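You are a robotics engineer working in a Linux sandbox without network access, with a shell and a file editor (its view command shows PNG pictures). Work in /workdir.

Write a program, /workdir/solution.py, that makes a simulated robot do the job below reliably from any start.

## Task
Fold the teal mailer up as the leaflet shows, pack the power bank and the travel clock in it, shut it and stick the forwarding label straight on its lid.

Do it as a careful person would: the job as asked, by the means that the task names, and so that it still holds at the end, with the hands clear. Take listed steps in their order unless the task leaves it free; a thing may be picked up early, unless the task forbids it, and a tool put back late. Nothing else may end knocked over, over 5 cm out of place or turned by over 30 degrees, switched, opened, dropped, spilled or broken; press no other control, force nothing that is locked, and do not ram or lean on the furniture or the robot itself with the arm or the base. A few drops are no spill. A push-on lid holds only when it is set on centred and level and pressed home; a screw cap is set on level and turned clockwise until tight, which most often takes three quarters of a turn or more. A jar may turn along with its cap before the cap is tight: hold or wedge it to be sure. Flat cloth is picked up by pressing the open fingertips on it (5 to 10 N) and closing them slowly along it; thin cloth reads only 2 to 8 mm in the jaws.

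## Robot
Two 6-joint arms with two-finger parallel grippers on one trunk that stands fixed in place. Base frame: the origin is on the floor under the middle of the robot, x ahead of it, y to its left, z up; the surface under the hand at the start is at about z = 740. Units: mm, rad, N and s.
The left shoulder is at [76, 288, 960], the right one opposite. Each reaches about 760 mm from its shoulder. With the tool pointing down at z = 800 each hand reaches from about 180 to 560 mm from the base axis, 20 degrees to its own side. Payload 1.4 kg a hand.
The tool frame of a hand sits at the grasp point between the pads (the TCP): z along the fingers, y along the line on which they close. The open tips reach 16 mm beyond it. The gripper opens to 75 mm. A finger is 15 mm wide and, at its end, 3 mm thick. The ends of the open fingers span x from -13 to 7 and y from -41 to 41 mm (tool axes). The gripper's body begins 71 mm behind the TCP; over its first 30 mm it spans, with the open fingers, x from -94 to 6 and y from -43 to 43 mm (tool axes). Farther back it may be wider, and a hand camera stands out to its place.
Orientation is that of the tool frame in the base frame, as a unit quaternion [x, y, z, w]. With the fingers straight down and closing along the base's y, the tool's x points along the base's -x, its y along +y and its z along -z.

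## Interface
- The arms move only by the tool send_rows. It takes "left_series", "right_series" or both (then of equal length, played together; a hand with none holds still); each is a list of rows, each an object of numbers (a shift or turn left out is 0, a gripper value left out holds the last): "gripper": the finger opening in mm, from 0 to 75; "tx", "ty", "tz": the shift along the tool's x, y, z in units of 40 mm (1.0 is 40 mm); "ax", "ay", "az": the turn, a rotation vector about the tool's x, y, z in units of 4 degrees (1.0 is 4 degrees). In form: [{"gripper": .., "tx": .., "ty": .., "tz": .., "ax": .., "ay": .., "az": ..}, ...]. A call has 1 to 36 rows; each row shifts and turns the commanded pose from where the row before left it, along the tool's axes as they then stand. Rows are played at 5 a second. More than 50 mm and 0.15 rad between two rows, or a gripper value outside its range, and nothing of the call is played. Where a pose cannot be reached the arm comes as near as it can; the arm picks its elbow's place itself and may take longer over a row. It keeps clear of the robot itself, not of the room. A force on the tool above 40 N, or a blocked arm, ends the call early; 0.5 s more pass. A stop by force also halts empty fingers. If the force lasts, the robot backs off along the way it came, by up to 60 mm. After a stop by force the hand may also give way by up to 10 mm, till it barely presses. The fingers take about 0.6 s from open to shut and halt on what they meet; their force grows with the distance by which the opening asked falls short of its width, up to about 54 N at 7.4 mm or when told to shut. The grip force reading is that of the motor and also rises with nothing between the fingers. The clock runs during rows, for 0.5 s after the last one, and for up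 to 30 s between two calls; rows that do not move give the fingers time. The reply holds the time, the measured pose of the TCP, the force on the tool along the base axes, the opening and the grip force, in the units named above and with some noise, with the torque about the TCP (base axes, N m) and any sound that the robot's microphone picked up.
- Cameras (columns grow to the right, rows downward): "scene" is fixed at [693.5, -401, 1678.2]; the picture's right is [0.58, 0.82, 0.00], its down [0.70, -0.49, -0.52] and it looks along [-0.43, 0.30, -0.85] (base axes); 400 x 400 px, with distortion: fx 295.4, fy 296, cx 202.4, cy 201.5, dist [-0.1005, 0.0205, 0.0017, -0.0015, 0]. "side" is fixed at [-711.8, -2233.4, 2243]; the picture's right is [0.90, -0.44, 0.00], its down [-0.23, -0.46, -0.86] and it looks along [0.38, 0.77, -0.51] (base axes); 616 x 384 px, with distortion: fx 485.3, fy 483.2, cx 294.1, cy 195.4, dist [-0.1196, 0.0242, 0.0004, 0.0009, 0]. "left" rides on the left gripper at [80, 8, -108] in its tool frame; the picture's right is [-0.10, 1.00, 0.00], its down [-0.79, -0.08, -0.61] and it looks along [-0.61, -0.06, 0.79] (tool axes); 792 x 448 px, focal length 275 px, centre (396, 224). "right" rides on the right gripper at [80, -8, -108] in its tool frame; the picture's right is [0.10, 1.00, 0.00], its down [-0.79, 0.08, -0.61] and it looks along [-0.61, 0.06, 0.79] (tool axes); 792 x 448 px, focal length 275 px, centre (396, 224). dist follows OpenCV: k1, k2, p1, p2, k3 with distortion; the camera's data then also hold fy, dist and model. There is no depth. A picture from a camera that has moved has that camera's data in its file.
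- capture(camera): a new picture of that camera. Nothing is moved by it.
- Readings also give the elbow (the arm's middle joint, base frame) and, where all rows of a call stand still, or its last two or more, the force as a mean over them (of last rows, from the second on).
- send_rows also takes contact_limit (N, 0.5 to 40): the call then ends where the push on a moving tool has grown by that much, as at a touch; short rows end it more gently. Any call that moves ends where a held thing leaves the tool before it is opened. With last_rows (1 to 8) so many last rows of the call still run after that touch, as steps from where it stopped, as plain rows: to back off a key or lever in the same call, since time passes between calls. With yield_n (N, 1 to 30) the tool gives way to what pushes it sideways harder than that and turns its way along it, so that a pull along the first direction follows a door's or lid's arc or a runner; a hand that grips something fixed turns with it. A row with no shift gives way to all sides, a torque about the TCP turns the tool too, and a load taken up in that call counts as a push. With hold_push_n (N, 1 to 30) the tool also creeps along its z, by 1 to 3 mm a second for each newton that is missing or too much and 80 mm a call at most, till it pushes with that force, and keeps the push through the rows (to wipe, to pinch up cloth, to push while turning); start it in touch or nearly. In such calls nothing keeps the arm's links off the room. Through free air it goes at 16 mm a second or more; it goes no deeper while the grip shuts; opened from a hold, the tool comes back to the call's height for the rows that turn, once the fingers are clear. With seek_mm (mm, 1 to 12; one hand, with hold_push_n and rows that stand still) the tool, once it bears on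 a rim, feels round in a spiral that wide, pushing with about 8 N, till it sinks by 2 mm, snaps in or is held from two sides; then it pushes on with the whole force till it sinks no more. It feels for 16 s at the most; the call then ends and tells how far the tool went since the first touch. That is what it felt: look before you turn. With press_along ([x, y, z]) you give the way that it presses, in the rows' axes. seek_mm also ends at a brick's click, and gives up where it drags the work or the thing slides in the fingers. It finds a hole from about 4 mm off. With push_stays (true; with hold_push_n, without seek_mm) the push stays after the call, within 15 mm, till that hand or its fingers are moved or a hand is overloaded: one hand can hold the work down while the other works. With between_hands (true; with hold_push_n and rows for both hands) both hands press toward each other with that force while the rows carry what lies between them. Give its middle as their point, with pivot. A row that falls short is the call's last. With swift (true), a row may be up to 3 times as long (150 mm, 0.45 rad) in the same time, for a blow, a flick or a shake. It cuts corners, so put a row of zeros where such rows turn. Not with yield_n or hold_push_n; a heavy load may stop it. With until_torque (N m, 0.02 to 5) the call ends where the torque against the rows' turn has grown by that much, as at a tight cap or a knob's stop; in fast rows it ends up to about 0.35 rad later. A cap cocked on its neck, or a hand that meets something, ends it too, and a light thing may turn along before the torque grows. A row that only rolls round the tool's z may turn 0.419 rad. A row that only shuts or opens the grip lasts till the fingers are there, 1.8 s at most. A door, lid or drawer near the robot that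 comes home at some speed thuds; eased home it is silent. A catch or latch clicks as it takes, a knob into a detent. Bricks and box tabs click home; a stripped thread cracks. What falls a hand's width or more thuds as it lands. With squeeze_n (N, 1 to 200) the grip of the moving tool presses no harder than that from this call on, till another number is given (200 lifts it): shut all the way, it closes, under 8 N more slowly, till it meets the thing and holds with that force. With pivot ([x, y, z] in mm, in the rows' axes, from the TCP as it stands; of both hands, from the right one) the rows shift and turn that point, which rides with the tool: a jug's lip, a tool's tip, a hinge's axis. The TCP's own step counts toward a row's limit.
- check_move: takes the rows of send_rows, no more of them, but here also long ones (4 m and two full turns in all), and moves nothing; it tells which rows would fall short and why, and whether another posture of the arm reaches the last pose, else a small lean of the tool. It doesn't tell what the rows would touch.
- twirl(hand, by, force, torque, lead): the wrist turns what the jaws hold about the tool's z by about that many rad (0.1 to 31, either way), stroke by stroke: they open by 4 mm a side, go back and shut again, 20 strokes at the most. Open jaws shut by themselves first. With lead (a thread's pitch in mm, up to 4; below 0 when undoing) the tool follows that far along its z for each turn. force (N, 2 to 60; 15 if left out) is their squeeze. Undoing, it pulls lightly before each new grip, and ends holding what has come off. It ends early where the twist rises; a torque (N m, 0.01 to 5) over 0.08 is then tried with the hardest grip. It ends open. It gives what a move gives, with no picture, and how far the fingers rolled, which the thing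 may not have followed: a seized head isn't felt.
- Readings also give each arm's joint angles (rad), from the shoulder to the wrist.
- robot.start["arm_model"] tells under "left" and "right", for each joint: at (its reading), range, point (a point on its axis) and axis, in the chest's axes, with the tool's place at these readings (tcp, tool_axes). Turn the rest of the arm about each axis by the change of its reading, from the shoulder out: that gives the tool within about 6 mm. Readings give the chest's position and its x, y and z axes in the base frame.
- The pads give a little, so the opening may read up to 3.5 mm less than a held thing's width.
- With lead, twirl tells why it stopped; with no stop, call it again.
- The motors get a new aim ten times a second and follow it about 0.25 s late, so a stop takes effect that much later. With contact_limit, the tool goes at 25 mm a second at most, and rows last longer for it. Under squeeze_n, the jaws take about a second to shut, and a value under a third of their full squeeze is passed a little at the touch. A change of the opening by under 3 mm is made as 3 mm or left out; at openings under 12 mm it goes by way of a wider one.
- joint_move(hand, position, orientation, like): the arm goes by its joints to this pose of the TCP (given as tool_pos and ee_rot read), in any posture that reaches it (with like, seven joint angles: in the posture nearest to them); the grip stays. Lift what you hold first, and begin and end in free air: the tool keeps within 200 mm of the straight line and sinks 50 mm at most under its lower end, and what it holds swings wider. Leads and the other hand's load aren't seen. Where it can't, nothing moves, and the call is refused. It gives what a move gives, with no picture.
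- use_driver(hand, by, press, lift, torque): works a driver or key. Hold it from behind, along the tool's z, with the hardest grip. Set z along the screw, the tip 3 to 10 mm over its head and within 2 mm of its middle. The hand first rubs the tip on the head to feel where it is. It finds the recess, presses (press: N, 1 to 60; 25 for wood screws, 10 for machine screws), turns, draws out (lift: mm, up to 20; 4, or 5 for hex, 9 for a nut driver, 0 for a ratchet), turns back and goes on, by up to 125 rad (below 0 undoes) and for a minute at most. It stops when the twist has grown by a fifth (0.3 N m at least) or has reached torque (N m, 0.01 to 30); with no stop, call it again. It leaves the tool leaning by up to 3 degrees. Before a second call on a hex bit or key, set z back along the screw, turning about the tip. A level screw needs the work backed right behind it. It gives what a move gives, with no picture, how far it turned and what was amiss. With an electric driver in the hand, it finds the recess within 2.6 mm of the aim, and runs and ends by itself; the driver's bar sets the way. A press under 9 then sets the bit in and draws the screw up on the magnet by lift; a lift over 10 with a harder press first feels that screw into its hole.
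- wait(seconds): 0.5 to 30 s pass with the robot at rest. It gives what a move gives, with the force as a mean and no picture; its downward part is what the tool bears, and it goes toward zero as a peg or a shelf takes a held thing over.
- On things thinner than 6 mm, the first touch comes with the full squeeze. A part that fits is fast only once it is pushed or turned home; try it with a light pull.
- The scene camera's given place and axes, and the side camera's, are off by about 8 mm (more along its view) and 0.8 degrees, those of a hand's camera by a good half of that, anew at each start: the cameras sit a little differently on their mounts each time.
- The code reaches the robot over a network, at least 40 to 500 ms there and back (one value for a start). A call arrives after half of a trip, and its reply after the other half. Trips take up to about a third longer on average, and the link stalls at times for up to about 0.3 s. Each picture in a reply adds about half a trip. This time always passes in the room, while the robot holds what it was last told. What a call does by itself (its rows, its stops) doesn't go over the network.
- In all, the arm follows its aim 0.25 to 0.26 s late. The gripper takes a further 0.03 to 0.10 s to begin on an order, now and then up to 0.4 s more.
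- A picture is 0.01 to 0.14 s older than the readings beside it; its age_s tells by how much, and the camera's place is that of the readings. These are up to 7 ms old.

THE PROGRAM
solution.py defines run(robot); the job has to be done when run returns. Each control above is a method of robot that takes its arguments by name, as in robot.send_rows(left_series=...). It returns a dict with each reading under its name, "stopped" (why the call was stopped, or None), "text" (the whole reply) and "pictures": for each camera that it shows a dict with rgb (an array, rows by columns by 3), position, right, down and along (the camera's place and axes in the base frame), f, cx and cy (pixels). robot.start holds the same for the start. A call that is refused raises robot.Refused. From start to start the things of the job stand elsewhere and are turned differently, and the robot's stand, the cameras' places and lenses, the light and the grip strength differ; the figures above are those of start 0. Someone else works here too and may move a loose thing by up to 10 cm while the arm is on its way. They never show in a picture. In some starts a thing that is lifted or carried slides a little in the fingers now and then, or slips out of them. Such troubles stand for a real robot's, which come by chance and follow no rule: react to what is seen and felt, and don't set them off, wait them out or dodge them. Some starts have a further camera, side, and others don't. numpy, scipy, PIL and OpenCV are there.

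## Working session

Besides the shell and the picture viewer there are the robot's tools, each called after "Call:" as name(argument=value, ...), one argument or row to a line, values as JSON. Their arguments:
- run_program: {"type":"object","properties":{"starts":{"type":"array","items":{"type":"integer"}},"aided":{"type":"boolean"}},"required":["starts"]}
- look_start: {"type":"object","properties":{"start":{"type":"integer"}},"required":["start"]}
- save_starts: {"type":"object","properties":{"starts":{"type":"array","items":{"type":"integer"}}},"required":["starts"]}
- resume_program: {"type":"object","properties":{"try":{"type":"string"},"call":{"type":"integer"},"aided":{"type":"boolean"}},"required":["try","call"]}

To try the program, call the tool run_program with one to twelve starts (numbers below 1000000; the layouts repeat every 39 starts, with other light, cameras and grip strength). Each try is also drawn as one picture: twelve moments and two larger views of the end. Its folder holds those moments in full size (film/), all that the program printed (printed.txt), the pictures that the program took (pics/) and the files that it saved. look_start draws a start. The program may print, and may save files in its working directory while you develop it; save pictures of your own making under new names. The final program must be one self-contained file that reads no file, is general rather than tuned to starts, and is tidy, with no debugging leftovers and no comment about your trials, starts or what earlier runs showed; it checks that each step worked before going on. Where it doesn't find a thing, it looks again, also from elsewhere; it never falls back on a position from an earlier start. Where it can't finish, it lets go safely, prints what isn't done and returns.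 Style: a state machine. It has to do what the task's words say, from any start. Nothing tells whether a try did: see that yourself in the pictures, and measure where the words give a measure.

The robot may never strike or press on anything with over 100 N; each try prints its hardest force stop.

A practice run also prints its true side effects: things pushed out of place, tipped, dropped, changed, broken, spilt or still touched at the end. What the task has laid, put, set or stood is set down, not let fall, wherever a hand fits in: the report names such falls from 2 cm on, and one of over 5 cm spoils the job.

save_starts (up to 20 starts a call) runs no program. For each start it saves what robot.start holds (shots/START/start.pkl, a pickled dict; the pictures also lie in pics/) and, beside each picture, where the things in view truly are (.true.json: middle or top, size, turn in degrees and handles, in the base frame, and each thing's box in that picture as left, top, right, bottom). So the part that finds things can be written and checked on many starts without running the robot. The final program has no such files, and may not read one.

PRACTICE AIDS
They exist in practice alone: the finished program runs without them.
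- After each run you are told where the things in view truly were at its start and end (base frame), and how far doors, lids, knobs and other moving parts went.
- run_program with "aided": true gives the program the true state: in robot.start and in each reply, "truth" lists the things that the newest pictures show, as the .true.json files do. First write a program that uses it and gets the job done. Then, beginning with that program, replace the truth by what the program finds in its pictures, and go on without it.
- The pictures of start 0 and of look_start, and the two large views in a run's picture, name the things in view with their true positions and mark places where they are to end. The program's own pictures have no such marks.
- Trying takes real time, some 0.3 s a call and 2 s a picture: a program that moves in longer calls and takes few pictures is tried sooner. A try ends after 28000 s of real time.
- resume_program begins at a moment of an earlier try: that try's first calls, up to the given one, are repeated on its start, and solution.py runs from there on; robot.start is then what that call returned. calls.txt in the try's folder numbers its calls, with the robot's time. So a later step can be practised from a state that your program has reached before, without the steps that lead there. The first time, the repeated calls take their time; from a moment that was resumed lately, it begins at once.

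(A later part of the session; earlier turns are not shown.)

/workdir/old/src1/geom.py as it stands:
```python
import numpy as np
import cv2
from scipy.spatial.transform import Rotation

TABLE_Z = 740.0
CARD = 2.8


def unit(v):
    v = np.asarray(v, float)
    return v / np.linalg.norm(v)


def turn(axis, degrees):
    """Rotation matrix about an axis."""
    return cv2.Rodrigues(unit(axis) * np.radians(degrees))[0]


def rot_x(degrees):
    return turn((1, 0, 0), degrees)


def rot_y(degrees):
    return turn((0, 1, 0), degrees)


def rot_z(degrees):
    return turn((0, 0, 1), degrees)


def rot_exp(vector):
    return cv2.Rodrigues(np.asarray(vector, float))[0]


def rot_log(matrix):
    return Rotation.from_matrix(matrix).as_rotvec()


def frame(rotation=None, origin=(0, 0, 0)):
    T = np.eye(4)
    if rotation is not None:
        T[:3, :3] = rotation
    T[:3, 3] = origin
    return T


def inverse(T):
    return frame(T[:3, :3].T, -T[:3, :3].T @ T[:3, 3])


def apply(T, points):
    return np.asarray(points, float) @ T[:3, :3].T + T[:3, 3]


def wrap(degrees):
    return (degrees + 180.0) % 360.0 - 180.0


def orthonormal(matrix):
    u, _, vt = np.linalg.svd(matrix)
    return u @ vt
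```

View /workdir/tmp/a.png

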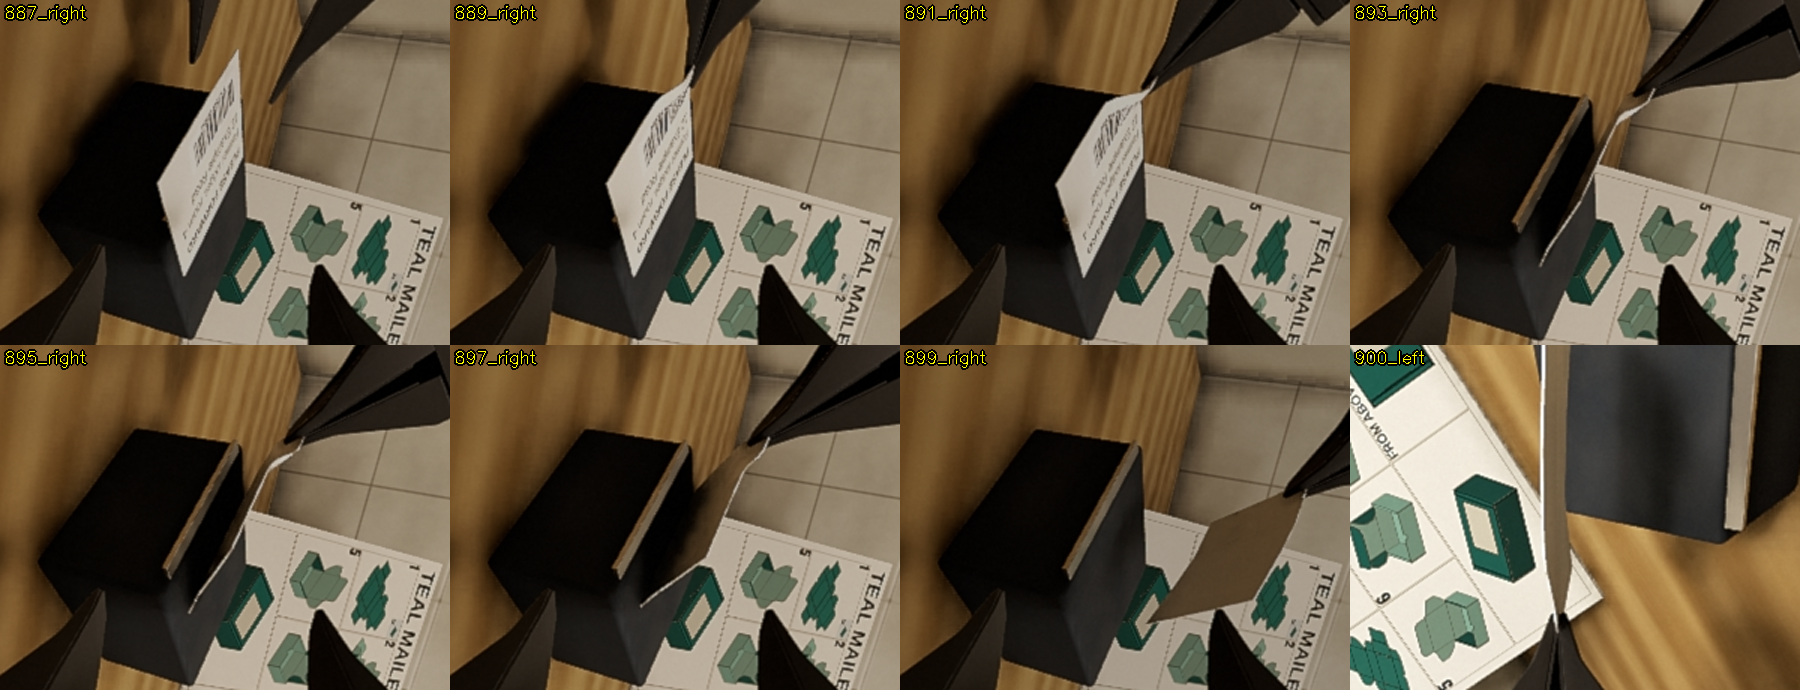

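```bash
cd /workdir; ls; cat PARTS; wc -l src/*.py exp.py; cat build.sh
```

```text
PARTS
brief.sh
build.sh
dry.py
exp.py
last.sh
old
pics
pics.py
runs
shots
solution.py
src
start0
tmp
geom kin model edges estimate body motion plan strokes
    54 src/body.py
   258 src/dev.py
    66 src/edges.py
   193 src/estimate.py
   139 src/geom.py
   141 src/kin.py
   105 src/lab.py
    39 src/lab2.py
   144 src/model.py
   158 src/motion.py
   187 src/plan.py
   367 src/strokes.py
   171 exp.py
  2022 total
#!/bin/bash
# usage: build.sh [extra parts in src/]; PARTS + dev + extras + exp.py
cd /workdir; for p in $(cat PARTS) dev "$@"; do cat src/$p.py; done > solution.py; cat exp.py >> solution.py
```

```bash
cd /workdir; cat src/geom.py src/kin.py src/model.py src/body.py
```

```text
import itertools
import re

import cv2
import numpy as np
from scipy.sparse import csgraph, csr_matrix
from scipy.spatial.transform import Rotation

TABLE_Z = 740.0
CARD = 2.8
HANDS = ('left', 'right')
SIDE = {'left': 1, 'right': -1}
OTHER = {'left': 'right', 'right': 'left'}
X, Y, UP = np.eye(3)


class Setback(Exception):
    """A step did not come out as it should."""


# ---------------------------------------------------------------- frames (4 x 4, singly or stacked)

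def unit(v):
    v = np.asarray(v, float)
    return v / np.linalg.norm(v, axis=-1, keepdims=True)


def cross(a, b):
    a, b = np.asarray(a, float), np.asarray(b, float)
    return a[..., [1, 2, 0]] * b[..., [2, 0, 1]] - a[..., [2, 0, 1]] * b[..., [1, 2, 0]]


def turn(axis, degrees):
    """Rotation matrices about axes."""
    skew = cross(np.eye(3), unit(axis)[..., None, :])
    angle = np.radians(degrees)[..., None, None]
    return np.eye(3) + np.sin(angle) * skew + (1 - np.cos(angle)) * (skew @ skew)


def rot_x(degrees):
    return turn(X, degrees)


def rot_y(degrees):
    return turn(Y, degrees)


def rot_z(degrees):
    return turn(UP, degrees)


def rot_exp(vector):
    return cv2.Rodrigues(np.asarray(vector, float))[0]


def rot_log(matrix):
    return Rotation.from_matrix(matrix).as_rotvec()


def frame(rotation=None, origin=(0, 0, 0)):
    rotation, origin = np.eye(3) if rotation is None else rotation, np.asarray(origin, float)
    T = np.zeros(np.broadcast_shapes(rotation.shape[:-2], origin.shape[:-1]) + (4, 4))
    T[..., :3, :3], T[..., :3, 3], T[..., 3, 3] = rotation, origin, 1
    return T


def rotate(R, vectors):
    return (R @ np.asarray(vectors, float)[..., None])[..., 0]


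def inverse(T):
    R = np.swapaxes(T[..., :3, :3], -1, -2)
    return frame(R, -rotate(R, T[..., :3, 3]))


def apply(T, points):
    if T.ndim == 2:
        return np.asarray(points, float) @ T[:3, :3].T + T[:3, 3]
    return rotate(T[..., :3, :3], points) + T[..., :3, 3]


def placed(R, place, point):
    """The frame with axes R that has its own point at a given place."""
    return frame(R, np.asarray(place, float) - rotate(R, point))


def pointing(along, camera_side):
    """Tool axes with the fingers along one direction and the camera toward another."""
    z = unit(along)
    y = unit(cross(z, camera_side))
    return np.stack(np.broadcast_arrays(cross(y, z), y, z), -1)


def vectors(x, y, z):
    return np.stack(np.broadcast_arrays(x, y, z), -1).astype(float)


def sin(degrees):
    return np.sin(np.radians(degrees))


def cos(degrees):
    return np.cos(np.radians(degrees))


def heading(vector):
    return np.degrees(np.arctan2(vector[..., 1], vector[..., 0]))


def wrap(degrees):
    return (degrees + 180.0) % 360.0 - 180.0


def orthonormal(matrix):
    u, _, vt = np.linalg.svd(matrix)
    return u @ vt


def blend(A, B, t, point=(0, 0, 0)):
    """A frame part way from A to B; the given tool point goes in a straight line."""
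    R = A[:3, :3] @ rot_exp(t * rot_log(A[:3, :3].T @ B[:3, :3]))
    return placed(R, (1 - t) * apply(A, point) + t * apply(B, point), point)


def apart(A, B, point=(0, 0, 0)):
    """Distance (mm) and angle (degrees) between two frames."""
    angle = np.degrees(np.linalg.norm(rot_log(A[:3, :3].T @ B[:3, :3])))
    return np.linalg.norm(apply(A, point) - apply(B, point)), angle


def densify(start, goals, step, angle=5.0, point=(0, 0, 0)):
    """Frames, one a row, that lead from start through the goals."""
    path = []
    for goal in goals:
        distance, twist = apart(start, goal, point)
        count = max(1, int(np.ceil(max(distance / step, twist / angle) - 1e-6)))
        path += [blend(start, goal, (i + 1) / count, point) for i in range(count)]
        start = goal


# ---------------------------------------------------------------- arm kinematics

JOINTS = [0, 1, 3, 4, 5, 6]
DOWN = np.diag([-1.0, 1.0, -1.0])
WRIST = np.array([-43.9, 0.0, -166.0])


class Chain:
    """The nominal chain of one arm, as the motors' readings describe it."""
    SHOULDER, UPPER, FOREARM, CROOK, KNUCKLE = 20.0, 264.0, 244.9, 60.0, 74.1

    def __init__(self, model, chest, side):
        self.side = side
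        self.at = np.array(model['at'])[JOINTS]
        self.limits = np.array(model['range'])[JOINTS]
        self.points = apply(chest, np.array(model['point'])[JOINTS])
        self.axes = unit(np.array(model['axis'])[JOINTS] @ chest[:3, :3].T)
        self.tool = chest @ frame(orthonormal(np.array(model['tool_axes']).T), model['tcp'])
        self.foot = np.r_[self.points[0, :2], self.points[1, 2]]

    def forward(self, q):
        """Tool frame, joint points and joint axes."""
        turns = turn(self.axes, np.degrees(q - self.at))
        R, t = np.eye(3), np.zeros(3)
        points, axes = np.empty((2,) + q.shape + (3,))
        for i in range(6):
            points[..., i, :], axes[..., i, :] = R @ self.points[i] + t, R @ self.axes[i]
            R = R @ turns[..., i, :, :]
            t = points[..., i, :] - R @ self.points[i]
        return frame(R, t) @ self.tool, points, axes

    def guess(self, goal):
        """Joint angles for tool frames in closed form, and how far the arm could still stretch (mm)."""
        x, z = goal[..., :3, 0], goal[..., :3, 2]
        wrist = apply(goal, WRIST) - self.foot
        swing = heading(wrist)
        radial, lateral = vectors(cos(swing), sin(swing), 0), vectors(-sin(swing), cos(swing), 0)
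        pitch = np.arctan2((z * radial).sum(-1), z[..., 2]) % (2 * np.pi)
        tilt = np.arcsin(np.clip((z * lateral).sum(-1), -1, 1))
        out = (wrist * radial).sum(-1) - self.SHOULDER - self.KNUCKLE * np.sin(pitch)
        up = wrist[..., 2] - self.KNUCKLE * np.cos(pitch)
        span, lower = np.hypot(out, up), np.hypot(self.FOREARM, self.CROOK)
        elbow = np.arccos(np.clip((span ** 2 - self.UPPER ** 2 - lower ** 2) / (2 * self.UPPER * lower), -1, 1))
        shoulder = np.arctan2(out, up) - np.arctan2(lower * np.sin(elbow), self.UPPER + lower * np.cos(elbow))
        elbow = elbow + np.arctan2(self.CROOK, self.FOREARM)
        unrolled = np.cos(pitch)[..., None] * radial - np.sin(pitch)[..., None] * UP
        roll = np.arctan2((cross(unrolled, x) * z).sum(-1), (unrolled * x).sum(-1))
        q = [-self.side * np.radians(swing), shoulder, elbow, pitch - shoulder - elbow,
             np.pi / 2 + self.side * tilt, -self.side * roll]
        return np.stack(q, -1), self.UPPER + lower - span

    def refine(self, goal, q):
        """Joint angles for tool frames, from angles that are nearly right."""
        for _ in range(3):
            T, points, axes = self.forward(q)
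            twist = cross(np.swapaxes(T[..., :3, :3], -1, -2), np.swapaxes(goal[..., :3, :3], -1, -2)).sum(-2) / 2
            error = np.concatenate([goal[..., :3, 3] - T[..., :3, 3], 200 * twist], -1)
            J = np.concatenate([cross(axes, T[..., None, :3, 3] - points), 200 * axes], -1)
            q = q + np.linalg.solve(J @ np.swapaxes(J, -1, -2) + 20 * np.eye(6), J @ error[..., None])[..., 0]
        return q


def camera_mount(side):
    """The hand camera's nominal frame in the tool frame; side is +1 for the left hand."""
    axes = [[-0.0975 * side, 0.9952, 0], [-0.7867, -0.077 * side, -0.6125], [-0.6095, -0.06 * side, 0.7905]]
    return frame(orthonormal(np.array(axes).T), [80, 7.9 * side, -107.8])


class ArmModel:
    """Where the tool and its camera truly are, given the motors' angles and the arm's error terms.

    The terms: base shift and tilt (6), joint zeros (6), sag per unit load (6), play (6), camera mount (6).
    """
    SIZE = 30
    MEAN = np.r_[0, 0, -2, 0, -0.5, 0, np.zeros(6), 0, 0.03, 0.21, 0.46, 0.45, 0,
                 -0.17, -0.06, -0.02, 0, -0.08, -0.02, np.zeros(6)]
    SPREAD = np.r_[3, 3, 5, 0.6, 0.6, 0.3, 2.5, 1.5, 1.5, 3, 2, 2, 0.01, 0.05, 0.1, 0.25, 0.25, 0.01,
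                   np.full(6, 0.06), 4, 4, 9, 0.5, 0.5, 0.5]
    MASSES = np.triu(np.tile([1.3, 1.0, 0.45, 0.4, 0.7], (6, 1)), -1)
    STIFFNESS = np.array([55, 70, 70, 22, 12, 12.0])
    SHUNNED = np.array([0, 0, 0, 0, 6, 0])

    def __init__(self, chain):
        self.chain = chain
        self.mount = camera_mount(chain.side)
        self.terms = self.MEAN.copy()

    def load(self, q):
        """Gravity's torque on each joint (N m), from rough link masses."""
        T, points, axes = self.chain.forward(q)
        hand = apply(T, (-40, 0, -100))[..., None, :]
        centres = np.concatenate([(points[..., 1:5, :] + points[..., 2:6, :]) / 2, hand], -2)
        lever = self.MASSES @ centres - self.MASSES.sum(1)[:, None] * points
        return 0.00981 * cross(lever, axes)[..., 2] - (0, 8, 5, 0, 0, 0)

    def base(self, terms):
        return placed(rot_exp(np.radians(terms[3:6])), self.chain.points[0] + terms[:3], self.chain.points[0])

    def bend(self, terms, load, lean):
        return np.radians(terms[6:12] + terms[12:18] * load + terms[18:24] * lean)

    def links(self, q, lean=0.0):
        """The true tool frame, joint points and joint axes."""
        base = self.base(self.terms)
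        T, points, axes = self.chain.forward(q + self.bend(self.terms, self.load(q), lean))
        return base @ T, apply(base, points), axes @ base[:3, :3].T

    def true_mount(self, terms):
        return self.mount @ frame(rot_exp(np.radians(terms[27:30])), terms[24:27])

    def camera(self, terms, q, load, lean):
        """The camera's frame, and its shift and turn (base axes) per unit of each term."""
        base = self.base(terms)
        T, points, axes = self.chain.forward(q + self.bend(terms, load, lean))
        C = base @ T @ self.true_mount(terms)
        points, axes = apply(base, points), axes @ base[:3, :3].T

        def turns(about, through):
            return np.radians(np.r_[cross(about, C[:3, 3] - through).T, about.T])
        joints = turns(axes, points)
        return C, np.c_[np.eye(6, 3), turns(np.eye(3), points[0]), joints, joints * load, joints * lean,
                        np.r_[C[:3, :3], np.zeros((3, 3))], turns(C[:3, :3].T, C[:3, 3])]

    def solve(self, goal, exact=True):
        """Motor angles that bring the tool truly to these frames, and the margin to the arm's limits (degrees)."""
        goal = inverse(self.base(self.terms)) @ goal
        links, stretch = self.chain.guess(goal)
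        q = links - self.bend(self.terms, 0.0, 0.0)
        if exact:
            q = self.chain.refine(goal, links) - self.bend(self.terms, self.load(q), 0.0)
        return q, np.minimum(self.spare(q), (stretch - 8) / 2)

    def spare(self, q):
        return (np.degrees(np.minimum(q - self.chain.limits[:, 0], self.chain.limits[:, 1] - q)) - self.SHUNNED).min(-1)

    def strain(self, q, force, point):
        """How far the soft joints must be urged beyond their angles to bear with a force at a tool point."""
        T, points, axes = self.chain.forward(q)
        return rotate(cross(axes, apply(T, point)[..., None, :] - points), force) / 1000 / self.STIFFNESS


# ---------------------------------------------------------------- the mailer's shape
#
# Box frame: origin in the middle of the floor panel, in the card's middle plane; x along the long side
# (+x is the side named R), +y toward the lid, z up. Outlines are given as they lie in the flat blank.

FLOOR_X, FLOOR_Y = 88.2, 56.5
WALL = 63.0
EAR_X, WING_X = 85.0, 77.0
SIGN = {'R': 1, 'L': -1}
TOP_X, INNER_X, INNER_END = 151.2, 158.2, 217.0
LID_Y, TUCK_Y, TUCK_END, FRONT_END = 119.5, 229.0, 286.0, 117.3


def arc(x, y, radius, start, end, count):
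    return [(x + radius * np.cos(a), y + radius * np.sin(a)) for a in np.radians(np.linspace(start, end, count))]


def mirrored(half):
    return half + [(-x, y) for x, y in half[::-1]]


def blank_panels():
    """name: (parent, point on the crease, crease axis, outline)."""
    panels = {
        'floor': (None, (0, 0), (1, 0), mirrored([(FLOOR_X, -FLOOR_Y), (FLOOR_X, FLOOR_Y)])),
        'front': ('floor', (0, -FLOOR_Y), (-1, 0),
                  mirrored(arc(0, -FRONT_END, 10.5, 67, 0, 3) + [(EAR_X, -FRONT_END), (EAR_X, -FLOOR_Y)])),
        'back': ('floor', (0, FLOOR_Y), (1, 0), mirrored([(EAR_X, FLOOR_Y), (EAR_X, LID_Y)])),
        'lid': ('back', (0, LID_Y), (1, 0), mirrored([(WING_X, LID_Y), (WING_X, TUCK_Y)])),
        'tuck': ('lid', (0, TUCK_Y), (1, 0), mirrored([(72, TUCK_Y)] + arc(50, TUCK_END - 22, 22, 0, 90, 5))),
    }
    ear = [(EAR_X, 59.5), (133, 59.5), (135.6, 62), (135.6, 100.3), (112, 113.9), (EAR_X, 116)]
    wing = [(WING_X, 122.5), (88, 124), (102, 132), (118.5, 149.5), (130, 168), (130, 203), (WING_X, 222)]
    for side, s in (('R', 1), ('L', -1)):
        def sided(points):
            return [(s * x, y) for x, y in points]
        for name, parent, crease, outline in (
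                ('front_ear', 'front', EAR_X, [(x, -y) for x, y in ear]),
                ('back_ear', 'back', EAR_X, ear),
                ('wing', 'lid', WING_X, wing),
                ('outer', 'floor', FLOOR_X, [(FLOOR_X, -57), (TOP_X, -57), (TOP_X, 57), (FLOOR_X, 57)]),
                ('top', 'outer' + side, TOP_X, [(TOP_X, -53.2), (INNER_X, -53.2), (INNER_X, 53.2), (TOP_X, 53.2)]),
                ('inner', 'top' + side, INNER_X, [(INNER_X, -53.2), (INNER_END, -50), (INNER_END, 50), (INNER_X, 53.2)])):
            panels[name + side] = (parent, (s * crease, 0), (0, -s), sided(outline))
    return panels


class Blank:
    """Panels and creases of the mailer. A shape is an array of crease angles in degrees, one a panel."""

    def __init__(self):
        panels = blank_panels()
        self.names = list(panels)
        self.index = {name: i for i, name in enumerate(self.names)}
        self.parent = [self.index.get(p[0], -1) for p in panels.values()]
        self.pivot = np.array([(*p[1], 0) for p in panels.values()], float)
        self.axis = np.array([(*p[2], 0) for p in panels.values()], float)
        self.outlines = [self.anticlockwise(np.array(p[3], float)) for p in panels.values()]
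        self.count = len(self.names)
        self.carries = np.eye(self.count, dtype=bool)
        for i in range(1, self.count):
            self.carries[:, i] |= self.carries[:, self.parent[i]]
        self.chart = np.full((960, 960), -1, np.int8)
        for i, outline in enumerate(self.outlines):
            cv2.fillPoly(self.chart, [np.round(self.to_chart(outline) * 16).astype(np.int32)], i, shift=4)
        self.distances = np.array([self.distance_map(outline) for outline in self.outlines])
        self.sample_edges()

    @staticmethod
    def anticlockwise(outline):
        following = np.roll(outline, -1, 0)
        area = (outline[:, 0] * following[:, 1] - outline[:, 1] * following[:, 0]).sum()
        return outline if area > 0 else outline[::-1]

    @staticmethod
    def distance_map(outline):
        image = np.ones((700, 700), np.uint8)
        cv2.fillPoly(image, [np.round((outline + (350, 280)) * 16).astype(np.int32)], 0, shift=4)
        return cv2.distanceTransform(image, cv2.DIST_L2, 5)

    @staticmethod
    def to_chart(points):
        return (points + (240, 160)) * 2

    def panel_at(self, points):
        """The panel that holds each point of the flat blank, or -1."""
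        cell = np.clip(np.round(self.to_chart(points)), 0, 959).astype(int)
        return self.chart[cell[..., 1], cell[..., 0]]

    def sample_edges(self, spacing=4.0):
        points, along, owner = [], [], []
        for i, outline in enumerate(self.outlines):
            for a, b in zip(outline, np.roll(outline, -1, 0)):
                length = np.linalg.norm(b - a)
                count = int(round(length / spacing)) if length > 7.5 else 0
                for t in (np.arange(count) + 0.5) / max(count, 1):
                    points.append((*(a + (b - a) * t), 0))
                    along.append((*(b - a) / length, 0))
                    owner.append(i)
        self.edge, self.along, self.owner = np.array(points), np.array(along), np.array(owner)
        self.outward = np.c_[self.along[:, 1], -self.along[:, 0], self.along[:, 2]]
        self.neighbour = self.panel_at((self.edge + 0.9 * self.outward)[:, :2])

    def frames(self, shape):
        """For each panel, the transform from flat-blank coordinates to the box frame."""
        out = placed(turn(self.axis, shape), self.pivot, self.pivot)
        out[..., 0, :, :] = np.eye(4)
        for i in range(1, self.count):
            out[..., i, :, :] = out[..., self.parent[i], :, :] @ out[..., i, :, :]
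        return out

    def changed(self, shape, **angles):
        """A shape, or a series of them, with some creases at other angles."""
        out = np.tile(shape, np.broadcast_shapes(*map(np.shape, angles.values())) + (1,))
        for name, angle in angles.items():
            out[..., self.index[name]] = angle
        return out

    def crease(self, name, shape):
        """A panel's crease as a frame: x out along the unfolded panel, z the way it folds."""
        i = self.index[name]
        axes = np.c_[cross(UP, self.axis[i]), -self.axis[i], UP]
        return self.frames(shape)[..., self.parent[i], :, :] @ frame(axes, self.pivot[i])

    def gaps(self, frames, points):
        """Distance from points (.., n, 3) to each panel (.., panel, n)."""
        local = (points[..., None, :, :] - frames[..., None, :3, 3]) @ frames[..., :3, :3]
        cell = np.clip(np.round(local[..., :2] + (350, 280)), 0, 699).astype(int)
        beside = self.distances[np.arange(self.count)[:, None], cell[..., 1], cell[..., 0]]
        return np.hypot(beside, local[..., 2]) - CARD / 2

    def cast(self, frames, eye, targets):
        """Per panel, the fraction of the way from the eye to each target at which it is hit (inf: missed)."""
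        R, t = frames[:, :3, :3], frames[:, :3, 3]
        origin = np.einsum('kji,kj->ki', R, eye - t)
        rays = (targets - eye) @ R
        depth = -origin[:, 2:] / np.where(np.abs(rays[..., 2]) < 1e-6, 1e-6, rays[..., 2])
        hit = self.panel_at(origin[:, None, :2] + depth[..., None] * rays[..., :2])
        return np.where((hit == np.arange(self.count)[:, None]) & (depth > 0), depth, np.inf)


BLANK = Blank()


# ---------------------------------------------------------------- the arms' bulk, as balls

class Bulk:
    """Balls that cover an arm: the two fingers, the hand with its camera, the wrist, forearm and upper arm."""
    FINGER = np.array([(-2, 1.5, 13, 3), (3, 1.5, 13, 3), (-8, 3, 4, 4.5), (2, 3, 4, 4.5), (-17, 4, -7, 6), (-7, 4, -7, 6),
                       (3, 4, -7, 6), (-28, 6, -21, 8), (-13, 6, -21, 8), (3, 6, -21, 8), (-42, 8, -37, 10),
                       (-20, 8, -37, 10), (3, 9, -37, 11), (-80, 10, -55, 12), (-58, 10, -52, 13), (-36, 10, -54, 13),
                       (-15, 10, -54, 13), (4, 10, -54, 13)])
    PALM = np.array([(x, y, -77, 17) for x in (-82, -55, -30, -6) for y in (-30, 0, 30)]
                    + [(-44, 0, z, 31) for z in (-105, -130, -155, -180)] + [(-83, 0, -98, 16)]
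                    + [(x, 0, -123, 6) for x in (-5, 8, 21, 34, 47, 60)] + [(83, 0, -120, 21)])
    HAND = np.r_[FINGER, FINGER * (1, -1, 1, 1), PALM]
    FINGERS = 2 * len(FINGER)
    SPREAD = np.r_[np.repeat([0.5, -0.5], len(FINGER)), np.zeros(len(PALM))][:, None] * Y
    RADII = np.r_[HAND[:, 3], 36, 38, 32, 38, 38, np.full(7, 36), np.full(5, 48)]
    LOWER = len(RADII) - 12
    AT_WORK = np.r_[np.maximum(0, 16 + 0.17 * (HAND[:, 2] - 16)), np.zeros(len(RADII) - len(HAND))]
    LARGE = np.flatnonzero(RADII >= 6)

    @classmethod
    def centres(cls, links, opening):
        T, points, axes = links
        local = cls.HAND[:, :3] + np.asarray(opening, float)[..., None, None] * cls.SPREAD
        shoulder, elbow, knuckle, motor = (points[..., [i], :] for i in (1, 2, 3, 4))
        wrist, hinge = apply(T, WRIST)[..., None, :], axes[..., [3], :]
        crook = elbow + 60 * unit(cross(hinge, elbow - knuckle) + 0.245 * (knuckle - elbow))
        return np.concatenate([
            local @ np.swapaxes(T[..., :3, :3], -1, -2) + T[..., None, :3, 3],
            wrist + np.c_[[45, 72]] * unit(motor - wrist), (knuckle + motor) / 2, knuckle + np.c_[[15, -15]] * hinge,
            crook + np.c_[np.linspace(0, 0.86, 7)] * (knuckle - crook),
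            shoulder + np.c_[np.linspace(0.2, 1, 5)] * (elbow - shoulder)], -2)

    @classmethod
    def between(cls, a, b):
        """The gap from each ball of an arm (.., ball, 3) to another arm in any of its poses."""
        b = b[..., cls.LARGE, :].reshape(-1, 3)
        squared = (a ** 2).sum(-1)[..., None] + (b ** 2).sum(-1) - 2 * a @ b.T
        radii = np.resize(cls.RADII[cls.LARGE], len(b))
        return (np.sqrt(np.maximum(squared, 0)) - radii).min(-1) - cls.RADII


class Block:
    """A thing in the way, as a box with a frame and half sizes."""

    def __init__(self, pose, half):
        self.pose, self.half = pose, np.array(half, float)

    def gaps(self, points):
        return np.linalg.norm(np.maximum(np.abs(apply(inverse(self.pose), points)) - self.half, 0), axis=-1)


STAND = Block(frame(None, (0, 0, 805)), (156, 417, 45))
```

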